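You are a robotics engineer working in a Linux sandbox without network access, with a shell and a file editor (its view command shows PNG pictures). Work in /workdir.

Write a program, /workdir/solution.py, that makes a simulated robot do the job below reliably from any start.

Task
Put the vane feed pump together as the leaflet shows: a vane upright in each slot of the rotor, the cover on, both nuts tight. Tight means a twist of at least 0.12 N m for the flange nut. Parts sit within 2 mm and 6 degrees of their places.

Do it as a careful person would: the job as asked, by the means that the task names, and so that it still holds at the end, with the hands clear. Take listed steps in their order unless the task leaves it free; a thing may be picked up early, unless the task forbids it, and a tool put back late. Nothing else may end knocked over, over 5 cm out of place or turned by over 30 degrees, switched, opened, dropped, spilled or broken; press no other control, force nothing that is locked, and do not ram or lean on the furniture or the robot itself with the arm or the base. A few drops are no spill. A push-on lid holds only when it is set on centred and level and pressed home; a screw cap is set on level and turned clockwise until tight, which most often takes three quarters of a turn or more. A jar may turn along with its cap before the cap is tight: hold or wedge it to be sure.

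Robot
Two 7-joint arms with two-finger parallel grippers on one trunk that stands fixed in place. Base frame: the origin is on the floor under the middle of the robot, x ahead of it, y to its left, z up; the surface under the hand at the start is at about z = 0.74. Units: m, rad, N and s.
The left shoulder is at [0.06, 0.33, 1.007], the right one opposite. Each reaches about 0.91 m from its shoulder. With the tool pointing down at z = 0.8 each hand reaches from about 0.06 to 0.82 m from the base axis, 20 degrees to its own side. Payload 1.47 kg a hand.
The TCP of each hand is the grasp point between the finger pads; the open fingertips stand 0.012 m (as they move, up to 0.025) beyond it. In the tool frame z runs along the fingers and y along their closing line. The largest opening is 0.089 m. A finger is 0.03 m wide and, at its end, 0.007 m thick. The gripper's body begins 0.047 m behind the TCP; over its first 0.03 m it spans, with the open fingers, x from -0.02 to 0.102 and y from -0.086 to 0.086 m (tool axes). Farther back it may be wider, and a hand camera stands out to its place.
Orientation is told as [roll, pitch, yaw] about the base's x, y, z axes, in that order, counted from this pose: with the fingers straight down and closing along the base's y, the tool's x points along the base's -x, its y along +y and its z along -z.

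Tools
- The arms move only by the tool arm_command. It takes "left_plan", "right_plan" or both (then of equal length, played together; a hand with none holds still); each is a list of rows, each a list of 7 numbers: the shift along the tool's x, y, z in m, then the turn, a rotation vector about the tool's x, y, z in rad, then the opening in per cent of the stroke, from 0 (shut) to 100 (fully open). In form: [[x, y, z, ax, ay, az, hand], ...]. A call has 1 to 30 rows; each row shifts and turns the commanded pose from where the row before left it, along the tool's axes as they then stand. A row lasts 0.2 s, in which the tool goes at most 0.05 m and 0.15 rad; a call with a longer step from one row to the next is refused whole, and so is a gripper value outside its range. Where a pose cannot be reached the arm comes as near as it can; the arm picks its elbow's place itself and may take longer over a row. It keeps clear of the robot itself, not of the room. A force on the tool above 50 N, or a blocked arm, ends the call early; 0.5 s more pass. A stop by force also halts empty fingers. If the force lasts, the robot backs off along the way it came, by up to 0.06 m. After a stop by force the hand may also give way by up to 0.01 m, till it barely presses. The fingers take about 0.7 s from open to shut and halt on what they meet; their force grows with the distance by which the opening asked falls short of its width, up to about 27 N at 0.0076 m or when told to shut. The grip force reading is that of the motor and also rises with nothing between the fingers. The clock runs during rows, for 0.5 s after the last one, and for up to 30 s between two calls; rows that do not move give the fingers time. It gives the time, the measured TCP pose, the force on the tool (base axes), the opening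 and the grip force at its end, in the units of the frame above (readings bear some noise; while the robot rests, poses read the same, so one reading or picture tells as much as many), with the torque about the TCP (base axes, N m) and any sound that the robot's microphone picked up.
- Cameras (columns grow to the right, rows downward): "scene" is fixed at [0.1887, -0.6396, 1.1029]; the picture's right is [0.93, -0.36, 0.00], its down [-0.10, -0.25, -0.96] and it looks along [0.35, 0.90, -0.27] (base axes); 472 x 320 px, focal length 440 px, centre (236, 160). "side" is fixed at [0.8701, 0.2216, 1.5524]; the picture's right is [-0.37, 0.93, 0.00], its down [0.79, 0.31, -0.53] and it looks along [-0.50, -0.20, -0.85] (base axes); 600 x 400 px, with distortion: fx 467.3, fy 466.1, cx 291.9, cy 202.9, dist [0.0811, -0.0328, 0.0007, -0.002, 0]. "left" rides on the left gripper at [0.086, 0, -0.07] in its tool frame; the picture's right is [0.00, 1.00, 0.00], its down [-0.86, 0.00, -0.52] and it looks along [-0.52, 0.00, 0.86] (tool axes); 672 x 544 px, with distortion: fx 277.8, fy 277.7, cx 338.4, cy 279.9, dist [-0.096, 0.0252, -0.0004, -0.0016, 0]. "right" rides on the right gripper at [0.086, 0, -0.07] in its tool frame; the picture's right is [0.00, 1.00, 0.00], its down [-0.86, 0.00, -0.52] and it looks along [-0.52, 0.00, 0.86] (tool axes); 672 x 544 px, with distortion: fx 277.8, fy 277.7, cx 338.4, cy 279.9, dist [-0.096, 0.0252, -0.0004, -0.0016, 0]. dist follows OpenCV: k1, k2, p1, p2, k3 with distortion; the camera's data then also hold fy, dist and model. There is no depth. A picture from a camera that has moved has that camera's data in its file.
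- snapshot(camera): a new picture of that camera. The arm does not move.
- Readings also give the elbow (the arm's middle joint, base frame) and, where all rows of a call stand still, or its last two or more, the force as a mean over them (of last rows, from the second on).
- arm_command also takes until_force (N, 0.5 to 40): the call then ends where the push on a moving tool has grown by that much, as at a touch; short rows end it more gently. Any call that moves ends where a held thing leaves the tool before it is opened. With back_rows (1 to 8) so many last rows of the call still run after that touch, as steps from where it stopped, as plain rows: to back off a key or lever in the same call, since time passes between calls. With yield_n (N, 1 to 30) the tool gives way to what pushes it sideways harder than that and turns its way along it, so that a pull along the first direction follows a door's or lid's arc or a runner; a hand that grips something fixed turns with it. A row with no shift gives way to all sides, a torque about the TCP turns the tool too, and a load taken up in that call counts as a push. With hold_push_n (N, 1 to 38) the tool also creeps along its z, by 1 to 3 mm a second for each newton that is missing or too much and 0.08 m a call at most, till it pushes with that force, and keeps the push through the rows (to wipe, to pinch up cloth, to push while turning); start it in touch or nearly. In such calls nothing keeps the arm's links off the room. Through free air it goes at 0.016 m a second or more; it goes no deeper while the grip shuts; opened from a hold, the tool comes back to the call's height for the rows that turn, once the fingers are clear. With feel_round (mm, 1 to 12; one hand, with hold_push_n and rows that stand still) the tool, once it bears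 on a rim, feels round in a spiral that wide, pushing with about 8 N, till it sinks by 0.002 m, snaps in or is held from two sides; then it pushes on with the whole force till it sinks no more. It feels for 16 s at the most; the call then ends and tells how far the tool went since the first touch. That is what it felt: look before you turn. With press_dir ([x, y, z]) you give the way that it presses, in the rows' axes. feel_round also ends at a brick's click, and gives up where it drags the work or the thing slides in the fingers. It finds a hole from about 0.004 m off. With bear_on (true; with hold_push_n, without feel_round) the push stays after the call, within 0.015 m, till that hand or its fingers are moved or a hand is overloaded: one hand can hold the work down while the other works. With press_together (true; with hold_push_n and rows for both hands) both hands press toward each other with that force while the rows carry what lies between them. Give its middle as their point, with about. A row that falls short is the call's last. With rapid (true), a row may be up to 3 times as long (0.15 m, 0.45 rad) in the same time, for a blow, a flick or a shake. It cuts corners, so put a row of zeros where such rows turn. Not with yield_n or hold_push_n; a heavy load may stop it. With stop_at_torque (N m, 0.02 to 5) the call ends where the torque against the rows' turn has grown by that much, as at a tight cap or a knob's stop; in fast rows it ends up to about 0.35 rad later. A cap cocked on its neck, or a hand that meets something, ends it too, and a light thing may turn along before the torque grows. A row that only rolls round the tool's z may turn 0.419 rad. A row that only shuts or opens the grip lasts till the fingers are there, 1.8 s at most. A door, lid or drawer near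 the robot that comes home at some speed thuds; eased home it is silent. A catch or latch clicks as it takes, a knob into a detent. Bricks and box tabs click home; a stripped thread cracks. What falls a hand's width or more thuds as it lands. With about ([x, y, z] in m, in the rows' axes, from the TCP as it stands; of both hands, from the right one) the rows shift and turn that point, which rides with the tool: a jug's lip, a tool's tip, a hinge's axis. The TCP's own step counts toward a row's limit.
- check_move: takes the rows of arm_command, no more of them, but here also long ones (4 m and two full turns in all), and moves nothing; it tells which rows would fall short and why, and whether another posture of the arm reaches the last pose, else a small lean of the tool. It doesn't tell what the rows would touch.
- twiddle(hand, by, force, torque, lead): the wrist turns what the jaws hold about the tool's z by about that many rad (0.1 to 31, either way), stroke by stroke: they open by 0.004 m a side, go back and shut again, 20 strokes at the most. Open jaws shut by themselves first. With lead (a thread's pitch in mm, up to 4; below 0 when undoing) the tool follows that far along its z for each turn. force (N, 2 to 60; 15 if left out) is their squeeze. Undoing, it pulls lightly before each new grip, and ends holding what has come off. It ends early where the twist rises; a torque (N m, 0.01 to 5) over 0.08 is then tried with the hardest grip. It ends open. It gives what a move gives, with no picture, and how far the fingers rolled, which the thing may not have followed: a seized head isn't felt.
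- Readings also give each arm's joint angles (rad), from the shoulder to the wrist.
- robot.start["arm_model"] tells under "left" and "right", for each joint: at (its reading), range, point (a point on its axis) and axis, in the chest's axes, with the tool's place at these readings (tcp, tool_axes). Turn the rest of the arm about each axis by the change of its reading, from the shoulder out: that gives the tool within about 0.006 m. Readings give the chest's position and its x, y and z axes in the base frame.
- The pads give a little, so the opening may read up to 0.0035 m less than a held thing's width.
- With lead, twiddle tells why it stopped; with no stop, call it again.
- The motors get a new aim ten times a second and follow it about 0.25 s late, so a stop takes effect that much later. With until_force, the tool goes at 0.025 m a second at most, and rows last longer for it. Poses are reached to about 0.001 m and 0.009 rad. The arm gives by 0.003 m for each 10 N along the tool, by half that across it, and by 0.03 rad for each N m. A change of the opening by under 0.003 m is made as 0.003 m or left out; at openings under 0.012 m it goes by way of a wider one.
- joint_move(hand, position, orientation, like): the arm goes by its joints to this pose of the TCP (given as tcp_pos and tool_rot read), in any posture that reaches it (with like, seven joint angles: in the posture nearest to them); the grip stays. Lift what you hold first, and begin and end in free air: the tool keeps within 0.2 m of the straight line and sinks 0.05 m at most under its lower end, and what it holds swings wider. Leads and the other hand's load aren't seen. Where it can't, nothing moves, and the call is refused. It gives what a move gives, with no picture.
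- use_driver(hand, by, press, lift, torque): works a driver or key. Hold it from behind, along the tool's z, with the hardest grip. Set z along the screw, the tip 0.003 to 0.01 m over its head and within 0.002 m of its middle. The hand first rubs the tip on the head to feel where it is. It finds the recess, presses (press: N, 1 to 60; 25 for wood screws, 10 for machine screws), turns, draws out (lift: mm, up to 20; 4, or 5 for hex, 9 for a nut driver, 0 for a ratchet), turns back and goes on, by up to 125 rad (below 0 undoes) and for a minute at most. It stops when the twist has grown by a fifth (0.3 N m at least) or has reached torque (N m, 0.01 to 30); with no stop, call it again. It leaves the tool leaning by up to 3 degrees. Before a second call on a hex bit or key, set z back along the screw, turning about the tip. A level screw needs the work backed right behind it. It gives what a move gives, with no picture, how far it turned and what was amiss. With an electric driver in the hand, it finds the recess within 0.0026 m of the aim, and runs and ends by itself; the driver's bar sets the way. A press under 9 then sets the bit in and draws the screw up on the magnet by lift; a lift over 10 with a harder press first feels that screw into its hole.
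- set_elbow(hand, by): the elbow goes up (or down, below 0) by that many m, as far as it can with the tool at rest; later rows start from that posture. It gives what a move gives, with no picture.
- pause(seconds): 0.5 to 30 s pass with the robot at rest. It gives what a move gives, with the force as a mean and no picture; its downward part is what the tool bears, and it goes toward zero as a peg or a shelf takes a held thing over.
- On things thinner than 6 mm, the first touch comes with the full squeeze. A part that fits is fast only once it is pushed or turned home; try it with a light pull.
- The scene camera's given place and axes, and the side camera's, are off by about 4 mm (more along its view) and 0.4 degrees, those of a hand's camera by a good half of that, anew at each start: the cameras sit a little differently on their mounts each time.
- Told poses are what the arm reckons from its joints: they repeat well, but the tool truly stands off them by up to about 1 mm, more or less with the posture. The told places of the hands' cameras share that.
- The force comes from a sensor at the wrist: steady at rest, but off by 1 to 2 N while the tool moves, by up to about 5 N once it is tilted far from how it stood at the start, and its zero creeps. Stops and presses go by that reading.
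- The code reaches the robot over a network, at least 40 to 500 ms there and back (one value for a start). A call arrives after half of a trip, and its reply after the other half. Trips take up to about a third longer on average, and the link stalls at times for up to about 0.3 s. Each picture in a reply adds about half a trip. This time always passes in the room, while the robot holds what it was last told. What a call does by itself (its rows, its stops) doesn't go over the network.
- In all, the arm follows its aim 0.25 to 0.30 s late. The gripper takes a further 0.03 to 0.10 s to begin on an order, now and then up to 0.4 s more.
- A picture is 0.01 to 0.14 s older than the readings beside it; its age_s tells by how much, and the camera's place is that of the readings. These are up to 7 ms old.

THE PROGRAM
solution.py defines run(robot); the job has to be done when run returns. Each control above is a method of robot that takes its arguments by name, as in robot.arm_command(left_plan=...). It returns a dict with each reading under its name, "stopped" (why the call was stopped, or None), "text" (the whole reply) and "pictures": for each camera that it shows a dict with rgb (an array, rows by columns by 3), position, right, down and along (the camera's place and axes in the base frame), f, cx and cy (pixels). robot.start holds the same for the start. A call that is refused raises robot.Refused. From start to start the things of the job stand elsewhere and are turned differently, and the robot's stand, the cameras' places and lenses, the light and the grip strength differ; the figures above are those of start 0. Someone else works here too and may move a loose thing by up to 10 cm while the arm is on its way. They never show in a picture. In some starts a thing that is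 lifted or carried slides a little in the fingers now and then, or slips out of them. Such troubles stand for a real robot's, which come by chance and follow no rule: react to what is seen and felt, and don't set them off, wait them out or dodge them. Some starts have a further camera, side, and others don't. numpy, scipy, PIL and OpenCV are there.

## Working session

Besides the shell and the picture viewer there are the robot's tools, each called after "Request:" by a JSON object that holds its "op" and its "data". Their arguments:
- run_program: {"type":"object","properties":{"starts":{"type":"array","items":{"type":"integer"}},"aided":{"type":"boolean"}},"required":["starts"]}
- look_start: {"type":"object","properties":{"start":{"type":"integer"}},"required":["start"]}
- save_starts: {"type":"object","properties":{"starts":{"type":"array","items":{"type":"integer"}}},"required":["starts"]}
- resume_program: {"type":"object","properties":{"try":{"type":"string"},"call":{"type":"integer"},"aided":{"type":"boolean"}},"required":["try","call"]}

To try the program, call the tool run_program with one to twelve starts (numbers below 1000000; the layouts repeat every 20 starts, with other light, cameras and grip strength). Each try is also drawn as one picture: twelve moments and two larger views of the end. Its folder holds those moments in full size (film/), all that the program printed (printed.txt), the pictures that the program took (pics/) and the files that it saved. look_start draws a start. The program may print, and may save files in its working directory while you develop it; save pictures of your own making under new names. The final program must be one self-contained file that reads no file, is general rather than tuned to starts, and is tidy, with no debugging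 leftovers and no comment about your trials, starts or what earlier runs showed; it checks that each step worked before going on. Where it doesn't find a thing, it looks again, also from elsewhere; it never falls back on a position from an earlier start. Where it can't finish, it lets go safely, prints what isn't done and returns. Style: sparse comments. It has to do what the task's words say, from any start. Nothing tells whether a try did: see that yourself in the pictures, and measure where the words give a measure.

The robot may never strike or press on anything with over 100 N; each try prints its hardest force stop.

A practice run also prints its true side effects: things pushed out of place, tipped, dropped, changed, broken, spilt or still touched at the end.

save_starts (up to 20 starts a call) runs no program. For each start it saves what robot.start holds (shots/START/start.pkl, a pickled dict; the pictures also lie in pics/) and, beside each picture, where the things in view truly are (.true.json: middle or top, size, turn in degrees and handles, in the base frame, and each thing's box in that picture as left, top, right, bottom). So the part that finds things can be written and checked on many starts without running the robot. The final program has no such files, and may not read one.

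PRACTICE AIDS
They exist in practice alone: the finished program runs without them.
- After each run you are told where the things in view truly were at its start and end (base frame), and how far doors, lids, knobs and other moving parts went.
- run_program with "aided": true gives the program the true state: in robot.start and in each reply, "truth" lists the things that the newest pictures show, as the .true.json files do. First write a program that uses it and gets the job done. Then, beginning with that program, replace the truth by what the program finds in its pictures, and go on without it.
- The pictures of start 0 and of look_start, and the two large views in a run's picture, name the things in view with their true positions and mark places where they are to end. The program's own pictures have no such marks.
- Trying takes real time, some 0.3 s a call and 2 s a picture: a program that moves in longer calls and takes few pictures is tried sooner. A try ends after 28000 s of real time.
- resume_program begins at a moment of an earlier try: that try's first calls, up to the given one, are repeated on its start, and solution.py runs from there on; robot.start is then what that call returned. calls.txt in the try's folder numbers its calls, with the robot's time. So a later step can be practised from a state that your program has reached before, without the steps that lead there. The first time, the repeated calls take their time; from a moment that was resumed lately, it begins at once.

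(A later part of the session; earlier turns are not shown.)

Request:
{"op": "run_program", "data": {"starts": [42,44,47,54,55,57,50,53,58,59]}}

```text
start 42: the program ran to its end; ended at 951 s after 344 calls; force stops 0; side effects: none; picture: runs/034_start42/film.png
truly, at the start (base frame, m): liner ring middle [0.562, 0.132, 0.761], turned 123.0 degrees; slotted rotor middle [0.385, 0.063, 0.761], turned -138.0 degrees; bronze vane middle [0.372, 0.111, 0.761], turned 125.0 degrees; bronze vane middle [0.394, -0.234, 0.761], turned -134.0 degrees; bronze vane middle [0.333, 0.037, 0.749], turned -95.0 degrees; bronze vane middle [0.342, -0.025, 0.749], turned -169.0 degrees; feed pump cover middle [0.528, -0.21, 0.77], turned -177.0 degrees; flange nut middle [0.356, 0.16, 0.758], turned -3.0 degrees; flange nut middle [0.477, 0.13, 0.758], turned 52.0 degrees; folded grey t-shirt middle [0.473, 0.351, 0.769], turned -89.0 degrees; folded grey t-shirt middle [0.491, 0.356, 0.749], turned -91.0 degrees; feed pump housing middle [0.495, -0.025, 0.795], turned -90.0 degrees; short job board middle [0.46, -0.025, 0.746], turned -90.0 degrees; brown carton left wall middle [0.46, -0.345, 0.748], turned to 2.0 degrees (shut 90.0, open 0.0); brown carton left bottom flap middle [0.375, -0.345, 0.748], turned to 0.0 degrees (shut 90.0, open 0.0); brown carton left top flap middle [0.545, -0.345, 0.748], turned to 0.0 degrees (shut 90.0, open 0.0)
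truly, at the end (base frame, m): liner ring middle [0.495, -0.025, 0.811], turned 107.0 degrees; slotted rotor middle [0.498, -0.025, 0.811], turned 180.0 degrees; bronze vane middle [0.483, -0.025, 0.811], turned -179.0 degrees; bronze vane middle [0.498, -0.04, 0.811], turned -89.0 degrees; bronze vane middle [0.497, -0.011, 0.811], turned -90.0 degrees; bronze vane middle [0.511, -0.025, 0.811], turned 180.0 degrees; feed pump cover middle [0.494, -0.025, 0.83], turned -90.0 degrees; flange nut middle [0.495, -0.068, 0.828], turned -1.0 degrees; flange nut middle [0.495, 0.018, 0.828], turned -62.0 degrees; brown carton left bottom flap middle [0.375, -0.345, 0.748], turned to 0.0 degrees (shut 90.0, open 0.0); brown carton front bottom flap middle [0.371, -0.375, 0.742], turned to 0.0 degrees (shut 90.0, open 0.0); folded grey t-shirt middle [0.473, 0.351, 0.769], turned -89.0 degrees; brown carton left wall middle [0.46, -0.345, 0.748], turned to 2.0 degrees (shut 90.0, open 0.0); folded grey t-shirt middle [0.491, 0.356, 0.749], turned -91.0 degrees; brown carton middle [0.46, -0.375, 0.742], turned -90.0 degrees; brown carton back bottom flap middle [0.371, -0.525, 0.751], turned to 0.0 degrees (shut 90.0, open 0.0)
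truly, parts that move: brown carton left wall turns from 90 (shut) to 0 (open) degrees: 2 at the start, 2 to 2 on the way, 2 at the end; brown carton left bottom flap turns from 90 (shut) to 0 (open) degrees: 0 at the start, 0 to 0 on the way, 0 at the end; brown carton left top flap turns from 90 (shut) to 0 (open) degrees: 0 at the start, 0 to 0 on the way, 0 at the end; brown carton front bottom flap turns from 90 (shut) to 0 (open) degrees: 0 at the start, 0 to 0 on the way, 0 at the end; brown carton front top flap turns from 90 (shut) to 0 (open) degrees: 0 at the start, 0 to 0 on the way, 0 at the end; brown carton back bottom flap turns from 90 (shut) to 0 (open) degrees: 0 at the start, 0 to 0 on the way, 0 at the end
DONE 343
{'straighten': 2}

start 44: the program ran to its end; ended at 1009 s after 339 calls; force stops 0; side effects: none; picture: runs/034_start44/film.png
truly, at the start (base frame, m): liner ring middle [0.314, 0.082, 0.761], turned -130.0 degrees; slotted rotor middle [0.488, 0.141, 0.761], turned -105.0 degrees; bronze vane middle [0.441, 0.127, 0.761], turned 104.0 degrees; bronze vane middle [0.418, -0.144, 0.761], turned -72.0 degrees; bronze vane middle [0.538, -0.146, 0.749], turned 0.0 degrees; bronze vane middle [0.346, -0.128, 0.761], turned 111.0 degrees; feed pump cover middle [0.47, -0.115, 0.77], turned -90.0 degrees; flange nut middle [0.344, -0.052, 0.758], turned 101.0 degrees; flange nut middle [0.539, -0.008, 0.746], turned 72.0 degrees; feed pump housing middle [0.445, 0.025, 0.795], turned -90.0 degrees; brown carton left wall middle [0.41, -0.295, 0.748], turned to 2.0 degrees (shut 90.0, open 0.0); brown carton left top flap middle [0.495, -0.295, 0.748], turned to 0.0 degrees (shut 90.0, open 0.0); brown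 carton left bottom flap middle [0.325, -0.295, 0.748], turned to 0.0 degrees (shut 90.0, open 0.0); short job board middle [0.41, 0.025, 0.746], turned -90.0 degrees; brown carton middle [0.41, -0.325, 0.742], turned -90.0 degrees; brown carton front top flap middle [0.499, -0.325, 0.742], turned to 0.0 degrees (shut 90.0, open 0.0)
truly, at the end (base frame, m): liner ring middle [0.445, 0.025, 0.811], turned -141.0 degrees; slotted rotor middle [0.448, 0.025, 0.811], turned 179.0 degrees; bronze vane middle [0.462, 0.025, 0.811], turned -1.0 degrees; bronze vane middle [0.447, 0.011, 0.811], turned -90.0 degrees; bronze vane middle [0.448, 0.04, 0.811], turned -90.0 degrees; bronze vane middle [0.433, 0.025, 0.811], turned 180.0 degrees; feed pump cover middle [0.445, 0.025, 0.83], turned -91.0 degrees; flange nut middle [0.445, -0.018, 0.828], turned 139.0 degrees; flange nut middle [0.445, 0.068, 0.828], turned 66.0 degrees; folded grey t-shirt middle [0.423, 0.401, 0.769], turned -89.0 degrees; brown carton left bottom flap middle [0.325, -0.295, 0.748], turned to 0.0 degrees (shut 90.0, open 0.0); brown carton front bottom flap middle [0.321, -0.325, 0.742], turned to 0.0 degrees (shut 90.0, open 0.0); folded grey t-shirt middle [0.441, 0.406, 0.749], turned -91.0 degrees; brown carton left wall middle [0.41, -0.295, 0.748], turned to 2.0 degrees (shut 90.0, open 0.0); brown carton middle [0.41, -0.325, 0.742], turned -90.0 degrees; brown carton back bottom flap middle [0.321, -0.475, 0.751], turned to 0.0 degrees (shut 90.0, open 0.0)
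truly, parts that move: brown carton left wall turns from 90 (shut) to 0 (open) degrees: 2 at the start, 2 to 2 on the way, 2 at the end; brown carton left top flap turns from 90 (shut) to 0 (open) degrees: 0 at the start, 0 to 0 on the way, 0 at the end; brown carton left bottom flap turns from 90 (shut) to 0 (open) degrees: 0 at the start, 0 to 0 on the way, 0 at the end; brown carton front top flap turns from 90 (shut) to 0 (open) degrees: 0 at the start, 0 to 0 on the way, 0 at the end; brown carton front bottom flap turns from 90 (shut) to 0 (open) degrees: 0 at the start, 0 to 0 on the way, 0 at the end; brown carton back bottom flap turns from 90 (shut) to 0 (open) degrees: 0 at the start, 0 to 0 on the way, 0 at the end
DONE 338
{'straighten': 1}

start 47: the program ran to its end; ended at 1050 s after 378 calls; force stops 0; side effects: none; picture: runs/034_start47/film.png
truly, at the start (base frame, m): liner ring middle [0.52, 0.085, 0.761], turned -180.0 degrees; slotted rotor middle [0.382, 0.045, 0.755], turned 166.0 degrees; bronze vane middle [0.439, 0.108, 0.761], turned -131.0 degrees; bronze vane middle [0.386, -0.173, 0.743], turned -104.0 degrees; bronze vane middle [0.443, -0.188, 0.761], turned -51.0 degrees; bronze vane middle [0.51, -0.134, 0.761], turned 32.0 degrees; feed pump cover middle [0.412, -0.093, 0.77], turned 67.0 degrees; flange nut middle [0.514, -0.193, 0.758], turned 0.0 degrees; flange nut middle [0.384, 0.099, 0.746], turned -118.0 degrees; feed pump housing middle [0.545, -0.025, 0.795], turned -90.0 degrees; short job board middle [0.51, -0.025, 0.746], turned -90.0 degrees; brown carton left bottom flap middle [0.425, -0.345, 0.748], turned to 0.0 degrees (shut 90.0, open 0.0); brown carton left wall middle [0.51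, -0.345, 0.748], turned to 2.0 degrees (shut 90.0, open 0.0); brown carton front bottom flap middle [0.421, -0.375, 0.742], turned to 0.0 degrees (shut 90.0, open 0.0); brown carton middle [0.51, -0.375, 0.742], turned -90.0 degrees; brown carton left top flap middle [0.595, -0.345, 0.748], turned to 0.0 degrees (shut 90.0, open 0.0)
truly, at the end (base frame, m): liner ring middle [0.545, -0.025, 0.811], turned 168.0 degrees; slotted rotor middle [0.547, -0.025, 0.811], turned 178.0 degrees; bronze vane middle [0.532, -0.025, 0.811], turned -179.0 degrees; bronze vane middle [0.548, -0.009, 0.811], turned -92.0 degrees; bronze vane middle [0.562, -0.025, 0.811], turned -1.0 degrees; bronze vane middle [0.547, -0.04, 0.811], turned 92.0 degrees; feed pump cover middle [0.546, -0.025, 0.83], turned 89.0 degrees; flange nut middle [0.545, -0.068, 0.828], turned -126.0 degrees; flange nut middle [0.545, 0.018, 0.828], turned -172.0 degrees; brown carton left bottom flap middle [0.425, -0.345, 0.748], turned to 0.0 degrees (shut 90.0, open 0.0); brown carton front bottom flap middle [0.421, -0.375, 0.742], turned to 0.0 degrees (shut 90.0, open 0.0); folded grey t-shirt middle [0.523, 0.351, 0.769], turned -89.0 degrees; brown carton left wall middle [0.51, -0.345, 0.748], turned to 2.0 degrees (shut 90.0, open 0.0); brown carton back bottom flap middle [0.421, -0.525, 0.751], turned to 0.0 degrees (shut 90.0, open 0.0); brown carton middle [0.51, -0.375, 0.742], turned -90.0 degrees; folded grey t-shirt middle [0.541, 0.356, 0.749], turned -91.0 degrees
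truly, parts that move: brown carton left bottom flap turns from 90 (shut) to 0 (open) degrees: 0 at the start, 0 to 0 on the way, 0 at the end; brown carton left wall turns from 90 (shut) to 0 (open) degrees: 2 at the start, 2 to 2 on the way, 2 at the end; brown carton front bottom flap turns from 90 (shut) to 0 (open) degrees: 0 at the start, 0 to 0 on the way, 0 at the end; brown carton left top flap turns from 90 (shut) to 0 (open) degrees: 0 at the start, 0 to 0 on the way, 0 at the end; brown carton back bottom flap turns from 90 (shut) to 0 (open) degrees: 0 at the start, 0 to 0 on the way, 0 at the end; brown carton front top flap turns from 90 (shut) to 0 (open) degrees: 0 at the start, 0 to 0 on the way, 0 at the end
DONE 377
{'SLIP': 1, 'not there': 2, 'plan_stand': 2, 'HINT': 1, 'straighten': 2}

start 54: the program ran to its end; ended at 974 s after 320 calls; force stops 0; side effects: none; picture: runs/034_start54/film.png
truly, at the start (base frame, m): liner ring middle [0.515, 0.06, 0.761], turned -90.0 degrees; slotted rotor middle [0.446, 0.098, 0.761], turned -13.0 degrees; bronze vane middle [0.58, -0.27, 0.749], turned 111.0 degrees; bronze vane middle [0.338, -0.022, 0.749], turned -44.0 degrees; bronze vane middle [0.38, -0.143, 0.761], turned 112.0 degrees; bronze vane middle [0.412, -0.194, 0.761], turned 109.0 degrees; feed pump cover middle [0.52, -0.215, 0.77], turned -90.0 degrees; flange nut middle [0.357, -0.081, 0.758], turned -22.0 degrees; flange nut middle [0.404, -0.267, 0.758], turned 173.0 degrees; feed pump housing middle [0.495, -0.075, 0.795], turned -90.0 degrees; short job board middle [0.46, -0.075, 0.746], turned -90.0 degrees; brown carton left wall middle [0.46, -0.395, 0.748], turned to 2.0 degrees (shut 90.0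, open 0.0); brown carton left bottom flap middle [0.375, -0.395, 0.748], turned to 0.0 degrees (shut 90.0, open 0.0); brown carton middle [0.46, -0.425, 0.742], turned -90.0 degrees; brown carton front bottom flap middle [0.371, -0.425, 0.742], turned to 0.0 degrees (shut 90.0, open 0.0); brown carton left top flap middle [0.545, -0.395, 0.748], turned to 0.0 degrees (shut 90.0, open 0.0)
truly, at the end (base frame, m): liner ring middle [0.495, -0.075, 0.811], turned -112.0 degrees; slotted rotor middle [0.497, -0.075, 0.811], turned -90.0 degrees; bronze vane middle [0.497, -0.059, 0.811], turned 87.0 degrees; bronze vane middle [0.512, -0.075, 0.811], turned 1.0 degrees; bronze vane middle [0.497, -0.089, 0.811], turned 90.0 degrees; bronze vane middle [0.483, -0.075, 0.811], turned 180.0 degrees; feed pump cover middle [0.496, -0.075, 0.83], turned -91.0 degrees; flange nut middle [0.495, -0.118, 0.828], turned -154.0 degrees; flange nut middle [0.495, -0.032, 0.828], turned 119.0 degrees; brown carton left bottom flap middle [0.375, -0.395, 0.748], turned to 0.0 degrees (shut 90.0, open 0.0); brown carton front bottom flap middle [0.371, -0.425, 0.742], turned to 0.0 degrees (shut 90.0, open 0.0); folded grey t-shirt middle [0.473, 0.301, 0.769], turned -89.0 degrees; brown carton left wall middle [0.46, -0.395, 0.748], turned to 2.0 degrees (shut 90.0, open 0.0); folded grey t-shirt middle [0.491, 0.306, 0.749], turned -91.0 degrees; brown carton middle [0.46, -0.425, 0.742], turned -90.0 degrees; brown carton back bottom flap middle [0.371, -0.575, 0.751], turned to 0.0 degrees (shut 90.0, open 0.0)
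truly, parts that move: brown carton left wall turns from 90 (shut) to 0 (open) degrees: 2 at the start, 2 to 2 on the way, 2 at the end; brown carton left bottom flap turns from 90 (shut) to 0 (open) degrees: 0 at the start, 0 to 0 on the way, 0 at the end; brown carton front bottom flap turns from 90 (shut) to 0 (open) degrees: 0 at the start, 0 to 0 on the way, 0 at the end; brown carton left top flap turns from 90 (shut) to 0 (open) degrees: 0 at the start, 0 to 0 on the way, 0 at the end; brown carton front top flap turns from 90 (shut) to 0 (open) degrees: 0 at the start, 0 to 0 on the way, 0 at the end; brown carton back bottom flap turns from 90 (shut) to 0 (open) degrees: 0 at the start, 0 to 0 on the way, 0 at the end
DONE 319
{'straighten': 1}

start 55: the program ran to its end; ended at 1258 s after 415 calls; force stops 0; side effects: none; picture: runs/034_start55/film.png
truly, at the start (base frame, m): liner ring middle [0.517, 0.104, 0.761], turned -32.0 degrees; slotted rotor middle [0.43, 0.101, 0.761], turned 83.0 degrees; bronze vane middle [0.281, 0.051, 0.749], turned -31.0 degrees; bronze vane middle [0.529, -0.03, 0.749], turned -173.0 degrees; bronze vane middle [0.284, 0.167, 0.743], turned 64.0 degrees; bronze vane middle [0.347, -0.123, 0.761], turned 68.0 degrees; feed pump cover middle [0.438, -0.174, 0.77], turned 28.0 degrees; flange nut middle [0.328, -0.074, 0.758], turned 28.0 degrees; flange nut middle [0.368, 0.139, 0.758], turned 41.0 degrees; folded grey t-shirt middle [0.423, 0.351, 0.769], turned -89.0 degrees; feed pump housing middle [0.445, -0.025, 0.795], turned -90.0 degrees; folded grey t-shirt middle [0.441, 0.356, 0.749], turned -91.0 degrees; short job board middle [0.41, -0.025, 0.746], turned -90.0 degrees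; brown carton left wall middle [0.41, -0.345, 0.748], turned to 2.0 degrees (shut 90.0, open 0.0); brown carton left bottom flap middle [0.325, -0.345, 0.748], turned to 0.0 degrees (shut 90.0, open 0.0); brown carton left top flap middle [0.495, -0.345, 0.748], turned to 0.0 degrees (shut 90.0, open 0.0)
truly, at the end (base frame, m): liner ring middle [0.445, -0.025, 0.811], turned -47.0 degrees; slotted rotor middle [0.448, -0.025, 0.811], turned 90.0 degrees; bronze vane middle [0.429, -0.025, 0.811], turned -4.0 degrees; bronze vane middle [0.462, -0.025, 0.811], turned 178.0 degrees; bronze vane middle [0.448, -0.011, 0.811], turned -91.0 degrees; bronze vane middle [0.448, -0.039, 0.811], turned 90.0 degrees; feed pump cover middle [0.445, -0.025, 0.83], turned 90.0 degrees; flange nut middle [0.445, -0.068, 0.828], turned 44.0 degrees; flange nut middle [0.445, 0.018, 0.828], turned -91.0 degrees; folded grey t-shirt middle [0.423, 0.351, 0.769], turned -89.0 degrees; brown carton left bottom flap middle [0.325, -0.345, 0.748], turned to 0.0 degrees (shut 90.0, open 0.0); brown carton front bottom flap middle [0.321, -0.375, 0.742], turned to 0.0 degrees (shut 90.0, open 0.0); brown carton left wall middle [0.41, -0.345, 0.748], turned to 2.0 degrees (shut 90.0, open 0.0); folded grey t-shirt middle [0.441, 0.356, 0.749], turned -91.0 degrees; brown carton middle [0.41, -0.375, 0.742], turned -90.0 degrees; brown carton back bottom flap middle [0.321, -0.525, 0.751], turned to 0.0 degrees (shut 90.0, open 0.0)
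truly, parts that move: brown carton left wall turns from 90 (shut) to 0 (open) degrees: 2 at the start, 2 to 2 on the way, 2 at the end; brown carton left bottom flap turns from 90 (shut) to 0 (open) degrees: 0 at the start, 0 to 0 on the way, 0 at the end; brown carton left top flap turns from 90 (shut) to 0 (open) degrees: 0 at the start, 0 to 0 on the way, 0 at the end; brown carton front bottom flap turns from 90 (shut) to 0 (open) degrees: 0 at the start, 0 to 0 on the way, 0 at the end; brown carton front top flap turns from 90 (shut) to 0 (open) degrees: 0 at the start, 0 to 0 on the way, 0 at the end; brown carton back bottom flap turns from 90 (shut) to 0 (open) degrees: 0 at the start, 0 to 0 on the way, 0 at the end
DONE 414
{'SLIP': 2, 'plan_stand': 1, 'plan_shift': 1, 'plan_lay': 1, 'HINT': 1, 'TOUR': 1, 'felt': 1}

start 57: the program ran to its end; ended at 1064 s after 390 calls; force stops 0; side effects: none; picture: runs/034_start57/film.png
truly, at the start (base frame, m): liner ring middle [0.489, 0.217, 0.761], turned -136.0 degrees; slotted rotor middle [0.402, 0.234, 0.761], turned 95.0 degrees; bronze vane middle [0.631, 0.028, 0.749], turned 36.0 degrees; bronze vane middle [0.381, 0.118, 0.749], turned -121.0 degrees; bronze vane middle [0.528, -0.119, 0.761], turned 72.0 degrees; bronze vane middle [0.57, -0.131, 0.761], turned -161.0 degrees; feed pump cover middle [0.407, 0.018, 0.77], turned 65.0 degrees; flange nut middle [0.385, -0.119, 0.748], turned 76.0 degrees; flange nut middle [0.445, -0.15, 0.748], turned 88.0 degrees; feed pump housing middle [0.545, 0.075, 0.795], turned -90.0 degrees; brown carton left bottom flap middle [0.425, -0.245, 0.748], turned to 0.0 degrees (shut 90.0, open 0.0); short job board middle [0.51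, 0.075, 0.746], turned -90.0 degrees; brown carton front bottom flap middle [0.421, -0.275, 0.742], turned to 0.0 degrees (shut 90.0, open 0.0); brown carton left wall middle [0.51, -0.245, 0.748], turned to 2.0 degrees (shut 90.0, open 0.0); brown carton middle [0.51, -0.275, 0.742], turned -90.0 degrees; brown carton left top flap middle [0.595, -0.245, 0.748], turned to 0.0 degrees (shut 90.0, open 0.0)
truly, at the end (base frame, m): liner ring middle [0.545, 0.075, 0.811], turned -167.0 degrees; slotted rotor middle [0.547, 0.075, 0.811], turned 89.0 degrees; bronze vane middle [0.561, 0.075, 0.811], turned 3.0 degrees; bronze vane middle [0.548, 0.089, 0.811], turned -92.0 degrees; bronze vane middle [0.547, 0.061, 0.811], turned 89.0 degrees; bronze vane middle [0.533, 0.075, 0.811], turned -179.0 degrees; feed pump cover middle [0.545, 0.075, 0.83], turned 89.0 degrees; flange nut middle [0.545, 0.118, 0.828], turned -154.0 degrees; flange nut middle [0.545, 0.032, 0.828], turned 60.0 degrees; brown carton back bottom flap middle [0.421, -0.425, 0.751], turned to 0.0 degrees (shut 90.0, open 0.0); brown carton front bottom flap middle [0.421, -0.275, 0.742], turned to 0.0 degrees (shut 90.0, open 0.0); brown carton left bottom flap middle [0.425, -0.245, 0.748], turned to 0.0 degrees (shut 90.0, open 0.0); folded grey t-shirt middle [0.523, 0.451, 0.769], turned -89.0 degrees; brown carton back wall middle [0.51, -0.425, 0.751], turned to 178.0 degrees (shut 90.0, open 0.0); brown carton middle [0.51, -0.275, 0.742], turned -90.0 degrees; brown carton left wall middle [0.51, -0.245, 0.748], turned to 2.0 degrees (shut 90.0, open 0.0)
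truly, parts that move: brown carton left bottom flap turns from 90 (shut) to 0 (open) degrees: 0 at the start, 0 to 0 on the way, 0 at the end; brown carton front bottom flap turns from 90 (shut) to 0 (open) degrees: 0 at the start, 0 to 0 on the way, 0 at the end; brown carton left wall turns from 90 (shut) to 0 (open) degrees: 2 at the start, 2 to 2 on the way, 2 at the end; brown carton left top flap turns from 90 (shut) to 0 (open) degrees: 0 at the start, 0 to 0 on the way, 0 at the end; brown carton front top flap turns from 90 (shut) to 0 (open) degrees: 0 at the start, 0 to 0 on the way, 0 at the end; brown carton back bottom flap turns from 90 (shut) to 0 (open) degrees: 0 at the start, 0 to 0 on the way, 0 at the end; brown carton back wall turns from 90 (shut) to 0 (open) degrees: 178 at the start, 178 to 178 on the way, 178 at the end; brown carton right bottom flap turns from 90 (shut) to 0 (open) degrees: -0 at the start, -0 to -0 on the way, -0 at the end
DONE 389
{'SLIP': 1, 'plan_stand': 2, 'plan_shift': 1, 'straighten': 1}

start 50: the program ran to its end; ended at 1044 s after 315 calls; force stops 0; side effects: none; picture: runs/034_start50/film.png
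truly, at the start (base frame, m): liner ring middle [0.526, 0.193, 0.761], turned 14.0 degrees; slotted rotor middle [0.335, 0.187, 0.755], turned -53.0 degrees; bronze vane middle [0.408, -0.062, 0.761], turned -95.0 degrees; bronze vane middle [0.418, 0.069, 0.761], turned 165.0 degrees; bronze vane middle [0.515, 0.264, 0.761], turned 144.0 degrees; bronze vane middle [0.468, 0.183, 0.761], turned 39.0 degrees; feed pump cover middle [0.567, -0.106, 0.77], turned -50.0 degrees; flange nut middle [0.464, 0.24, 0.758], turned -64.0 degrees; flange nut middle [0.398, 0.158, 0.758], turned 73.0 degrees; brown carton left wall middle [0.46, -0.245, 0.748], turned to 2.0 degrees (shut 90.0, open 0.0); brown carton left bottom flap middle [0.375, -0.245, 0.748], turned to 0.0 degrees (shut 90.0, open 0.0); brown carton left top flap middle [0.545, -0.245, 0.748], turned to 0.0 degrees (shut 90.0, open 0.0); feed pump housing middle [0.495, 0.075, 0.795], turned -90.0 degrees; brown carton middle [0.46, -0.275, 0.742], turned -90.0 degrees; brown carton front bottom flap middle [0.371, -0.275, 0.742], turned to 0.0 degrees (shut 90.0, open 0.0); brown carton front top flap middle [0.549, -0.275, 0.742], turned to 0.0 degrees (shut 90.0, open 0.0)
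truly, at the end (base frame, m): liner ring middle [0.495, 0.075, 0.811], turned -38.0 degrees; slotted rotor middle [0.497, 0.075, 0.811], turned 0.0 degrees; bronze vane middle [0.497, 0.09, 0.811], turned -91.0 degrees; bronze vane middle [0.497, 0.061, 0.811], turned 90.0 degrees; bronze vane middle [0.511, 0.075, 0.811], turned 180.0 degrees; bronze vane middle [0.483, 0.075, 0.811], turned 0.0 degrees; feed pump cover middle [0.494, 0.075, 0.83], turned -91.0 degrees; flange nut middle [0.495, 0.032, 0.828], turned -149.0 degrees; flange nut middle [0.495, 0.118, 0.828], turned -4.0 degrees; brown carton back bottom flap middle [0.371, -0.425, 0.751], turned to 0.0 degrees (shut 90.0, open 0.0); brown carton front bottom flap middle [0.371, -0.275, 0.742], turned to 0.0 degrees (shut 90.0, open 0.0); brown carton left bottom flap middle [0.375, -0.245, 0.748], turned to 0.0 degrees (shut 90.0, open 0.0); folded grey t-shirt middle [0.474, 0.451, 0.769], turned -89.0 degrees; brown carton back wall middle [0.46, -0.425, 0.751], turned to 178.0 degrees (shut 90.0, open 0.0); brown carton middle [0.46, -0.275, 0.742], turned -90.0 degrees; folded grey t-shirt middle [0.491, 0.456, 0.749], turned -91.0 degrees
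truly, parts that move: brown carton left wall turns from 90 (shut) to 0 (open) degrees: 2 at the start, 2 to 2 on the way, 2 at the end; brown carton left bottom flap turns from 90 (shut) to 0 (open) degrees: 0 at the start, 0 to 0 on the way, 0 at the end; brown carton left top flap turns from 90 (shut) to 0 (open) degrees: 0 at the start, 0 to 0 on the way, 0 at the end; brown carton front bottom flap turns from 90 (shut) to 0 (open) degrees: 0 at the start, 0 to 0 on the way, 0 at the end; brown carton front top flap turns from 90 (shut) to 0 (open) degrees: 0 at the start, 0 to 0 on the way, 0 at the end; brown carton back bottom flap turns from 90 (shut) to 0 (open) degrees: 0 at the start, 0 to 0 on the way, 0 at the end; brown carton back wall turns from 90 (shut) to 0 (open) degrees: 178 at the start, 178 to 178 on the way, 178 at the end
DONE 314
{'straighten': 1}

start 53: the program ran to its end; ended at 908 s after 314 calls; force stops 0; side effects: none; picture: runs/034_start53/film.png
truly, at the start (base frame, m): liner ring middle [0.531, 0.143, 0.761], turned 6.0 degrees; slotted rotor middle [0.331, 0.189, 0.755], turned -87.0 degrees; bronze vane middle [0.461, -0.147, 0.761], turned 35.0 degrees; bronze vane middle [0.589, -0.095, 0.749], turned 43.0 degrees; bronze vane middle [0.582, 0.173, 0.749], turned 165.0 degrees; bronze vane middle [0.589, -0.179, 0.749], turned -104.0 degrees; feed pump cover middle [0.52, -0.115, 0.77], turned -90.0 degrees; flange nut middle [0.49, 0.214, 0.758], turned 87.0 degrees; flange nut middle [0.407, 0.112, 0.758], turned 59.0 degrees; folded grey t-shirt middle [0.473, 0.401, 0.769], turned -89.0 degrees; folded grey t-shirt middle [0.491, 0.406, 0.749], turned -91.0 degrees; blue work t-shirt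 middle [0.792, 0.438, 0.788], its own corners (two of the hem, then the upper outer ends) [[0.698, 0.43, 0.748], [0.802, 0.457, 0.746], [0.711, 0.309, 0.756], [0.723, 0.498, 0.745]], the middle of its top edge [0.902, 0.406, 0.748], 12% lying open; brown carton left wall middle [0.46, -0.295, 0.748], turned to 2.0 degrees (shut 90.0, open 0.0); brown carton left bottom flap middle [0.375, -0.295, 0.748], turned to 0.0 degrees (shut 90.0, open 0.0); red washing basket middle [0.8, 0.415, 0.79], turned -90.0 degrees; feed pump housing middle [0.495, 0.025, 0.795], turned -90.0 degrees
truly, at the end (base frame, m): liner ring middle [0.495, 0.025, 0.811], turned -29.0 degrees; slotted rotor middle [0.498, 0.026, 0.811], turned -90.0 degrees; bronze vane middle [0.483, 0.026, 0.811], turned -1.0 degrees; bronze vane middle [0.497, 0.011, 0.811], turned 90.0 degrees; bronze vane middle [0.512, 0.026, 0.811], turned -180.0 degrees; bronze vane middle [0.497, 0.04, 0.811], turned -90.0 degrees; feed pump cover middle [0.494, 0.025, 0.83], turned -90.0 degrees; flange nut middle [0.495, -0.018, 0.828], turned 6.0 degrees; flange nut middle [0.495, 0.068, 0.828], turned -33.0 degrees; brown carton left bottom flap middle [0.375, -0.295, 0.748], turned to 0.0 degrees (shut 90.0, open 0.0); brown carton front bottom flap middle [0.371, -0.325, 0.742], turned to 0.0 degrees (shut 90.0, open 0.0); folded grey t-shirt middle [0.473, 0.401, 0.769], turned -89.0 degrees; brown carton back bottom flap middle [0.371, -0.475, 0.751], turned to 0.0 degrees (shut 90.0, open 0.0); brown carton left wall middle [0.46, -0.295, 0.748], turned to 2.0 degrees (shut 90.0, open 0.0); brown carton middle [0.46, -0.325, 0.742], turned -90.0 degrees; folded grey t-shirt middle [0.491, 0.406, 0.749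], turned -91.0 degrees
truly, parts that move: brown carton left wall turns from 90 (shut) to 0 (open) degrees: 2 at the start, 2 to 2 on the way, 2 at the end; brown carton left bottom flap turns from 90 (shut) to 0 (open) degrees: 0 at the start, 0 to 0 on the way, 0 at the end; brown carton left top flap turns from 90 (shut) to 0 (open) degrees: 0 at the start, 0 to 0 on the way, 0 at the end; brown carton front bottom flap turns from 90 (shut) to 0 (open) degrees: 0 at the start, 0 to 0 on the way, 0 at the end; brown carton front top flap turns from 90 (shut) to 0 (open) degrees: 0 at the start, 0 to 0 on the way, 0 at the end; brown carton back bottom flap turns from 90 (shut) to 0 (open) degrees: 0 at the start, 0 to 0 on the way, 0 at the end
DONE 313
{'straighten': 2}

start 58: the program ran to its end; ended at 926 s after 320 calls; force stops 0; side effects: none; picture: runs/034_start58/film.png
truly, at the start (base frame, m): liner ring middle [0.412, 0.249, 0.761], turned -102.0 degrees; slotted rotor middle [0.382, 0.164, 0.755], turned -119.0 degrees; bronze vane middle [0.495, 0.299, 0.761], turned 157.0 degrees; bronze vane middle [0.412, 0.077, 0.761], turned 13.0 degrees; bronze vane middle [0.465, -0.071, 0.761], turned 25.0 degrees; bronze vane middle [0.563, 0.01, 0.761], turned -172.0 degrees; feed pump cover middle [0.564, -0.05, 0.77], turned 8.0 degrees; flange nut middle [0.504, 0.227, 0.758], turned 75.0 degrees; flange nut middle [0.407, -0.065, 0.758], turned 153.0 degrees; feed pump housing middle [0.545, 0.125, 0.795], turned -90.0 degrees; brown carton left bottom flap middle [0.425, -0.195, 0.748], turned to 0.0 degrees (shut 90.0, open 0.0); short job board middle [0.51, 0.125, 0.746], turned -90.0 degrees; brown carton front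 bottom flap middle [0.421, -0.225, 0.742], turned to 0.0 degrees (shut 90.0, open 0.0); folded grey t-shirt middle [0.523, 0.501, 0.769], turned -89.0 degrees; brown carton left wall middle [0.51, -0.195, 0.748], turned to 2.0 degrees (shut 90.0, open 0.0); brown carton middle [0.51, -0.225, 0.742], turned -90.0 degrees
truly, at the end (base frame, m): liner ring middle [0.545, 0.125, 0.811], turned -131.0 degrees; slotted rotor middle [0.548, 0.125, 0.811], turned 179.0 degrees; bronze vane middle [0.548, 0.111, 0.811], turned 89.0 degrees; bronze vane middle [0.534, 0.125, 0.811], turned 0.0 degrees; bronze vane middle [0.548, 0.14, 0.811], turned 92.0 degrees; bronze vane middle [0.561, 0.125, 0.811], turned 179.0 degrees; feed pump cover middle [0.546, 0.125, 0.83], turned 90.0 degrees; flange nut middle [0.545, 0.082, 0.828], turned -60.0 degrees; flange nut middle [0.545, 0.168, 0.828], turned 105.0 degrees; brown carton back bottom flap middle [0.421, -0.375, 0.751], turned to 0.0 degrees (shut 90.0, open 0.0); brown carton front bottom flap middle [0.421, -0.225, 0.742], turned to 0.0 degrees (shut 90.0, open 0.0); brown carton back wall middle [0.51, -0.375, 0.751], turned to 178.0 degrees (shut 90.0, open 0.0); brown carton left bottom flap middle [0.425, -0.195, 0.748], turned to 0.0 degrees (shut 90.0, open 0.0); folded grey t-shirt middle [0.523, 0.501, 0.769], turned -89.0 degrees; nozzle box middle [0.395, -0.575, 0.755], turned -87.0 degrees; brown carton middle [0.51, -0.225, 0.742], turned -90.0 degrees
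truly, parts that move: brown carton left bottom flap turns from 90 (shut) to 0 (open) degrees: 0 at the start, 0 to 0 on the way, 0 at the end; brown carton front bottom flap turns from 90 (shut) to 0 (open) degrees: 0 at the start, 0 to 0 on the way, 0 at the end; brown carton left wall turns from 90 (shut) to 0 (open) degrees: 2 at the start, 2 to 2 on the way, 2 at the end; brown carton left top flap turns from 90 (shut) to 0 (open) degrees: 0 at the start, 0 to 0 on the way, 0 at the end; brown carton back bottom flap turns from 90 (shut) to 0 (open) degrees: 0 at the start, 0 to 0 on the way, 0 at the end; brown carton back wall turns from 90 (shut) to 0 (open) degrees: 178 at the start, 178 to 178 on the way, 178 at the end; brown carton front top flap turns from 90 (shut) to 0 (open) degrees: 0 at the start, 0 to 0 on the way, 0 at the end
DONE 319
{'straighten': 1}

start 59: the program ran to its end; ended at 909 s after 314 calls; force stops 0; side effects: none; picture: runs/034_start59/film.png
truly, at the start (base frame, m): liner ring middle [0.522, 0.202, 0.761], turned -16.0 degrees; slotted rotor middle [0.382, 0.236, 0.755], turned -75.0 degrees; bronze vane middle [0.389, 0.139, 0.749], turned 175.0 degrees; bronze vane middle [0.441, 0.039, 0.761], turned -145.0 degrees; bronze vane middle [0.383, -0.064, 0.749], turned -1.0 degrees; bronze vane middle [0.471, 0.138, 0.761], turned -138.0 degrees; feed pump cover middle [0.6, -0.102, 0.77], turned -117.0 degrees; flange nut middle [0.497, -0.126, 0.758], turned 116.0 degrees; flange nut middle [0.443, 0.26, 0.758], turned 94.0 degrees; brown carton left bottom flap middle [0.425, -0.245, 0.748], turned to 0.0 degrees (shut 90.0, open 0.0); feed pump housing middle [0.545, 0.075, 0.795], turned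 -90.0 degrees; brown carton front bottom flap middle [0.421, -0.275, 0.742], turned to 0.0 degrees (shut 90.0, open 0.0); brown carton left wall middle [0.51, -0.245, 0.748], turned to 2.0 degrees (shut 90.0, open 0.0); short job board middle [0.51, 0.075, 0.746], turned -90.0 degrees; brown carton middle [0.51, -0.275, 0.742], turned -90.0 degrees; folded grey t-shirt middle [0.524, 0.451, 0.769], turned -89.0 degrees
truly, at the end (base frame, m): liner ring middle [0.545, 0.075, 0.811], turned -52.0 degrees; slotted rotor middle [0.547, 0.075, 0.811], turned -91.0 degrees; bronze vane middle [0.547, 0.06, 0.811], turned 89.0 degrees; bronze vane middle [0.533, 0.075, 0.811], turned 180.0 degrees; bronze vane middle [0.561, 0.075, 0.811], turned 0.0 degrees; bronze vane middle [0.547, 0.089, 0.811], turned -90.0 degrees; feed pump cover middle [0.545, 0.075, 0.83], turned -91.0 degrees; flange nut middle [0.544, 0.032, 0.828], turned -3.0 degrees; flange nut middle [0.545, 0.118, 0.828], turned 3.0 degrees; brown carton back bottom flap middle [0.421, -0.425, 0.751], turned to 0.0 degrees (shut 90.0, open 0.0); brown carton front bottom flap middle [0.421, -0.275, 0.742], turned to 0.0 degrees (shut 90.0, open 0.0); brown carton left bottom flap middle [0.425, -0.245, 0.748], turned to 0.0 degrees (shut 90.0, open 0.0); folded grey t-shirt middle [0.524, 0.451, 0.769], turned -89.0 degrees; brown carton back wall middle [0.51, -0.425, 0.751], turned to 178.0 degrees (shut 90.0, open 0.0); brown carton middle [0.51, -0.275, 0.742], turned -90.0 degrees; brown carton left wall middle [0.51, -0.245, 0.748], turned to 2.0 degrees (shut 90.0, open 0.0)
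truly, parts that move: brown carton left bottom flap turns from 90 (shut) to 0 (open) degrees: 0 at the start, 0 to 0 on the way, 0 at the end; brown carton front bottom flap turns from 90 (shut) to 0 (open) degrees: 0 at the start, 0 to 0 on the way, 0 at the end; brown carton left wall turns from 90 (shut) to 0 (open) degrees: 2 at the start, 2 to 2 on the way, 2 at the end; brown carton left top flap turns from 90 (shut) to 0 (open) degrees: 0 at the start, 0 to 0 on the way, 0 at the end; brown carton front top flap turns from 90 (shut) to 0 (open) degrees: 0 at the start, 0 to 0 on the way, 0 at the end; brown carton back bottom flap turns from 90 (shut) to 0 (open) degrees: 0 at the start, 0 to 0 on the way, 0 at the end; brown carton back wall turns from 90 (shut) to 0 (open) degrees: 178 at the start, 178 to 178 on the way, 178 at the end
DONE 313
{'straighten': 1}
```

```bash
cd /workdir/dev; ./lg 034_start55 | grep -vE '^ [0-9]+ \[|try | seen |repose' | sed -n 1,200p | cut -c1-200
```

```text
 spot cover [438.25 -174.17 752.] 0.03 0.88 False
 spot liner ring [517.21 104.39 760.4] 0.01 0.76 False
 spot rotor [430.12 100.97 760.99] 0.01 0.92 False
 spot flange nut [368.09 139.21 758.] 0.0 0.81 False
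 spot flange nut [328.22 -74.24 757.95] 0.0 0.84 False
 spot vane [347.29 -123.16 760.95] 0.0 0.8 False
 spot vane [283.51 167.59 742.99] 90.0 0.79 False
 spot vane [529.1 -30.18 748.98] 0.0 0.92 False
 spot vane [281.12 50.89 748.98] 0.0 0.88 False
<22><22>LINER RING plan_fit left [517.21 104.39 760.4] tilt 0 cost 0.31 grip 0.0 lift 0.0
[v10] locate [0.14 0.01 -0.24 -0. -0. -2.48] 0.75
[v11] locate [-0.18 -0.53 0.54 0. 0.01 -1.03] 0.76
<27> at part [0.31 0.43 0.38 0.01 0.16 -0.15] False
 gripped 54.0 54.0 [0.1 0.2 0.1]
<32>[v12] in hand [0.04 0.01 -0.01 0.12 -0.51 -0.07] 0.83
 down [0.63 0.07 0.09 -0.13 0.01 -0.] False [-0.8 0.6 2.4] 54.0
 pressed 0.51 True [-0.4 0.2 1.2] 42.4
[v13] check [0.73 -0.05 0.07 0.79 -0.43 0.06] 0.71 0.0
<46><46>ROTOR plan_fit left [430.12 100.97 760.99] tilt 0 cost 0.57 grip 0.0 lift 6.7
[v14] locate [0.1 0.14 -0.66 -0. -0. -0.04] 0.91
[v15] locate [0.04 -0.39 0.45 -0. -0.01 0.01] 0.86
<51> at part [-0.95 -1.12 1.03 -0.15 -0.19 0.18] False
 gripped 38.4 38.6 [-0.1 0.2 0.1]
 !56 arm_command {'stopped': 'stopped in row 3 (left hand): the held thing left the tool; the commanded pose is now the measured one', 'stopped in row 3 (left hand)': 'the held thing left the tool; th
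 SLIP [429.92 101.34 884.75]
 spot rotor [430.52 102.4 760.99] 0.0 0.88 False
<60><60>ROTOR plan_fit left [430.52 102.4 760.99] tilt 0 cost 0.57 grip 0.0 lift 6.7
[v18] locate [-0.48 -0.07 -0.58 -0. 0. -0.04] 0.9
[v19] locate [0.06 -0.26 0.14 -0.01 -0.01 -0.06] 0.87
<65> at part [0.35 -0.05 -0.19 -0.11 -0.01 -0.29] False
 gripped 38.4 38.6 [0. 0.2 -0.1]
<70> !71 arm_command {'stopped': 'stopped in row 11 (left hand): the held thing left the tool; the commanded pose is now the measured one', 'stopped in row 11 (left hand)': 'the held thing left the to
 SLIP [447.72 -25.16 892.85]
<75> TOUR left
 spot rotor [436.8 -6.38 830.36] 73.7 0.8 True
<85>ROTOR plan_shift left [436.8 -6.38 830.36] tilt 74 cost 2.19 grip 1.6 lift 0.0
[v27] locate [0.04 -0.18 -0.05 0.4 0.08 -1.42] 0.8
[v28] locate [-0.16 -0.06 -0.02 -0.15 0.13 1.3] 0.8
<89> at part [-0.34 0.08 1.08 -0.19 0.03 -0.85] False
 gripped 39.2 38.2 [0.1 -0.1 0.1]
<94> set down [-0.73 0.63 0.17 -0.17 0. -0.81] True [0.2 -0.1 -0.2] 39.2
<105> HINT [438.45 114.11 771.09] 0.34
 spot rotor [439.12 115. 771.09] 90.0 0.6 False
<109>ROTOR plan_lay left [439.12 115. 771.09] tilt 90 cost 0.43 grip 0.0 lift 0.0
[v33] locate [1.3 -0.37 -0.1 0. -2.37 0.] 0.57
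[v34] locate [-0.89 -0.77 -0.05 -0. 0.69 0.] 0.66
<114> at part [0.08 0.16 0.59 0.29 0.17 -0.78] False
 gripped 17.6 18.0 [0.1 0.1 0.2]
<119> set down [0.03 1.22 0.62 -0.22 -0.4 -0.76] True [0.3 0.6 -0.2] 17.6
 spot rotor [435.47 116.64 760.98] 0.01 0.87 False
<131><131>ROTOR plan_fit left [435.47 116.64 760.98] tilt 0 cost 0.7 grip 0.0 lift 6.7
[v37] locate [0.12 -0.08 -1.2 -0. -0. -0.08] 0.89
[v38] locate [-0.08 -0.2 0.63 -0. -0.01 -0.1] 0.89
<136> at part [-0.69 0.24 0.46 0.11 -0.01 -1.] False
 gripped 38.4 38.6 [0.1 0.2 2.7]
<141>[v39] in hand [-0.23 -0.06 -0.06 0. 1.38 0.66] 0.94
 down [0.01 -0.51 -7.77 -0.14 0.18 -0.77] False [-0.5 0.8 2.4] 38.4
 pressed 0.16 True [-0.7 0.1 0.9] 20.0
[v40] check [-0.01 0.06 0.16 -0.5 0.21 -0.02] 0.78 0.0
<155><155>VANE plan_fit left [347.29 -123.16 760.95] tilt 0 cost 0.54 grip 0.0 lift 8.11
[v41] locate [-0.71 -0.14 -0.07 0. -0. -0.31] 0.84
[v42] locate [0.33 -0.46 -0.15 -0. -0. 1.07] 0.96
<160> at part [0.32 -0.97 0.26 0. 0.11 -0.69] False
 gripped 6.0 6.0 [0. -0.1 0.]
<165>[v43] in hand [0.1 -0. 0.59 -0.01 -0.17 0.01] 0.52
 down [-0.42 -0.19 -8.11 -0.01 -0.06 -0.83] False [0.1 -0.5 0.] 6.0
 pressed 0.04 True [-0.2 0.2 0.8] 0.0
[v44] check [0.82 -0.75 0.07 0.44 0.14 -0.41] 0.76 0.03
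<180><180>VANE plan_fit left [281.12 50.89 748.98] tilt 0 cost 0.85 grip 0.3 lift 8.11
[v45] locate [0.11 0.74 -0.1 -0. 0. 1.31] 0.88
[v46] locate [-0.05 0.09 -0.85 0. -0. 0.25] 0.89
<185> at part [0.56 0.67 0.46 0.11 -0.05 -0.72] False
 gripped 6.0 6.0 [0. -0.1 0.2]
<190>[v47] in hand [-0.04 -0.01 0.14 0.35 -0.03 0.09] 0.86
 down [-0.12 -0.58 -15.71 -0.23 0.18 -0.69] True [0. -0.1 0.] 6.0
[v48] in hand [-0.08 -0.03 -0.02 0.31 -0.09 0.16] 0.9
 down [0.22 0.28 -16.52 0.09 0.1 -0.52] True [0.1 -0.2 0.] 6.0
 !200 arm_command {'stopped': 'stopped in row 2 (left hand): it sank and bears again, or is held from two sides; the commanded pose is now the measured one', 'the left tool went since the first touch'
 felt [-6.09 -1.95 -8.16 -1.35 0.48 0.93]
 pressed 0.28 True [0.1 -0.3 0.3] 0.0
[v49] check [-1.39 -0.67 -0.1 0.3 -0.78 -0.52] 0.66 0.27
<210><210>VANE plan_fit left [529.1 -30.18 748.98] tilt 0 cost 1.87 grip 1.5 lift 5.11
[v50] locate [0.61 0.23 -0.07 -0. -0. 0.45] 1.0
[v51] locate [-0.07 -0.16 0.12 0. 0. -1.04] 0.93
<215> at part [-0.17 -1.24 0.46 0.17 0. 0.05] False
 gripped 6.0 6.0 [0. 0. 0.2]
<220>[v52] in hand [-0.13 0.54 0.22 -0.9 -1.06 0.67] 0.81
 down [-0.35 -0.08 -5.08 0.01 0.15 0.02] False [-0.1 -0.3 1.9] 6.0
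 pressed 0.06 True [-0.1 -0.2 0.6] 0.0
[v53] check [0.25 -0.48 0.02 -0.63 0.35 0.26] 0.57 0.0
<235><235>VANE plan_stand right [283.51 167.59 742.99] tilt 90 cost 1.67 grip 0 lift 0.0
[v54] locate [-0.34 -0.27 1.02 0. 1.66 0.] 0.87
[v55] locate [-0.06 -0.44 -0.06 -0. -1.38 -0.] 0.87
<241> at part [0.68 -1.16 0.17 0.29 -0. -0.09] False
 gripped 11.6 11.0 [0.1 -0.4 0.1]
 set down [-1.26 0.15 0.44 0.18 0.12 -0.18] True [-0.2 0.3 0.3] 11.6
<257><257>VANE plan_fit right [438.07 -15.86 829.] tilt 0 cost 0.28 grip 0.0 lift 8.11
[v56] locate [-0.32 -0.46 -0.2 -0. -0. 1.46] 0.98
[v57] locate [0.05 0.05 -0.22 -0. -0. -0.72] 0.96
<261> at part [0.64 -0.18 0.27 0.23 0. -0.2] False
 gripped 6.0 6.0 [-0.1 -0.2 0.2]
<266>[v58] in hand [-0.15 -0. 0.11 0.01 -1.03 -0.01] 1.0
 down [-0.06 -0.52 -7.81 0.02 -0.12 -0.16] False [0.1 -0.1 -0.2] 6.0
 pressed -0.0 True [0.2 -0.5 0.3] 0.0
[v59] check [0.3 0.33 0.04 0.06 0.11 -0.54] 0.81 0.05
<281><281>COVER plan_fit right [438.25 -174.17 752.] tilt 0 cost 0.5 grip 0.0 lift 0.0
[v60] locate [0.24 0.27 -0.94 0.01 -0. 0.05] 0.85
[v61] locate [-0.08 0.11 0.5 0.01 -0. -0.09] 0.81
<286> at part [-0.06 -0.41 0.02 -0.02 -0.06 -0.31] False
 gripped 22.0 22.0 [-0.9 -0.4 1.4]
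<291>[v62] in hand [0.72 -0.03 -0.93 -0.09 0.13 0.24] 0.82
 down [0.23 -0.2 -0.2 0.2 0.25 -0.07] False [-0.2 -0.4 -0.3] 22.0
 pressed 0.14 True [-0.3 -0.5 0.6] 0.0
[v63] check [-0.54 -0.74 -0.6 -0.16 -0.03 0.03] 0.81 0.0
<303><303>FLANGE NUT plan_fit right [368.09 139.21 758.] tilt 0 cost 1.4 grip 0.0 lift 0.0
[v64] locate [0.16 -0.03 0.56 -0. 0. -0.24] 0.91
[v65] locate [0.34 -0.07 -0.17 -0. -0. -0.22] 0.82
<308> at part [-1.07 -1.21 0.15 0.29 0. -0.3] False
 gripped 14.0 14.0 [-0.2 -0.4 0.3]
<313>[v66] in hand [0.08 -0.07 0.49 -0.13 0.05 -0.33] 0.77
 down [0.72 0.22 -8.3 0.1 0.05 -0.25] True [0.2 -0.3 0.4] 14.0
 pressed 7.54 True [-0.8 -0.7 1.8] 10.4
[v67] check [0.52 0.34 0.24 0.02 -0.23 0.84] 0.85 0.0
<327><327>FLANGE NUT plan_fit right [328.22 -74.24 757.95] tilt 0 cost 1.49 grip 0.0 lift 0.0
[v68] locate [0.05 0.13 0.49 -0. 0. -0.43] 0.84
[v69] locate [0.03 0.15 -0. -0. -0. 1.23] 0.81
<332> at part [-0.67 -0.06 0.4 0.29 -0.11 -0.12] False
 gripped 14.0 14.0 [-0.3 -0.2 0.]
<337>[v70] in hand [0.48 -0.02 -0.34 -0.07 0.28 -0.2] 0.73
 down [0.15 0.19 -8.17 -0.07 0.28 -0.4] True [0.4 0.8 0.5] 14.0
 pressed 7.54 True [-0.4 -0.3 0.8] 10.4
[v71] check [0.36 0.27 0.17 0.22 -0.55 -0.01] 0.8 0.0
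<350>TIGHTEN right 7.54
 twiddle 16.0 16.0 7 None [0. 0. -0.2]
 height [0.33 0.63 -4.34 0.59 -0.44 16.92]
 twiddle 16.0 16.0 7 None [-0.1 -0.2 0.]
 height [-0.02 0.58 -1.64 0.95 0.29 33.7]
 twiddle 11.24 7.02 5 the twist at the wrist rose to the torque asked for [0.1 -0.3 0.]
 height [0.48 0.77 -0.14 -0.31 0.45 32.5]
 twiddle 5 4.99 4 None [0. -0.3 -0.3]
 pressed -0.36 True [0.2 -0.3 0.2] 9.9
<368>TIGHTEN right 7.54
 twiddle 16.0 16.0 7 None [0.2 -0.1 -0.2]
 height [-0.04 -0.21 -4.34 -0.4 -0.06 16.8]
 twiddle 16.0 16.0 7 None [0.2 -0.1 -0.2]
 height [0.01 0.43 -1.94 0.71 -0.33 33.48]
 twiddle 12.75 3.18 4 it turns too hard, or the strokes slip, at about 0.10 N m [0.4 0.3 -0.4]
 height [-0.23 -0.46 -1.34 -0.5 0.1 49.01]
 twiddle 5 4.19 4 the twist at the wrist rose to the torque asked for [0.1 0.2 -0.2]
 pressed -0.06 True [0.2 0. 0.6] 9.9
<386>TIGHTEN right 0.0
 twiddle 3.02 1.43 2 the twist at the wrist rose to the torque asked for [0.5 0.3 -0.3]
 height [0.56 0.98 0.06 -0.06 -0.16 47.41]
 twiddle 5 4.99 5 None [0.6 -0.1 0.]
 pressed -0.06 True [0. 0.2 0.6] 9.9
<400>TIGHTEN right 0.0
 twiddle 3.02 0.33 2 the twist at the wrist rose to the torque asked for [0.1 -0.2 0.1]
 height [-0.54 -0.19 -0.14 0.25 -0.07 19.95]
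 twiddle 5 4.99 3 None [0.5 -0.3 -0.4]
 pressed 0.14 True [0.1 0. 0.6] 9.2
```

```bash
cd /workdir; cat start0/pics/000_scene.json | head -50; ls start0/pics; ls runs/034_start55 runs/034_start55/film
```

```text
{"position": [0.1887, -0.6396, 1.1029], "right": [0.9334, -0.3588, 0.0], "down": [-0.0977, -0.2541, -0.9622], "along": [0.3453, 0.8981, -0.2723], "f": 439.6, "cx": 236.0, "cy": 160.0, "age_s": 0.093}000_left.json
000_left.png
000_right.json
000_right.png
000_scene.json
000_scene.png
000_side.json
000_side.png
runs/034_start55:
calls.txt
checks.pkl
film
film.png
fits.pkl
log.txt
pics
printed.txt
solution.py
views.pkl

runs/034_start55/film:
00_0s.png
01_38s.png
02_65s.png
03_102s.png
04_162s.png
05_284s.png
06_359s.png
07_498s.png
08_682s.png
09_1002s.png
10_1119s.png
11_1258s.png
```

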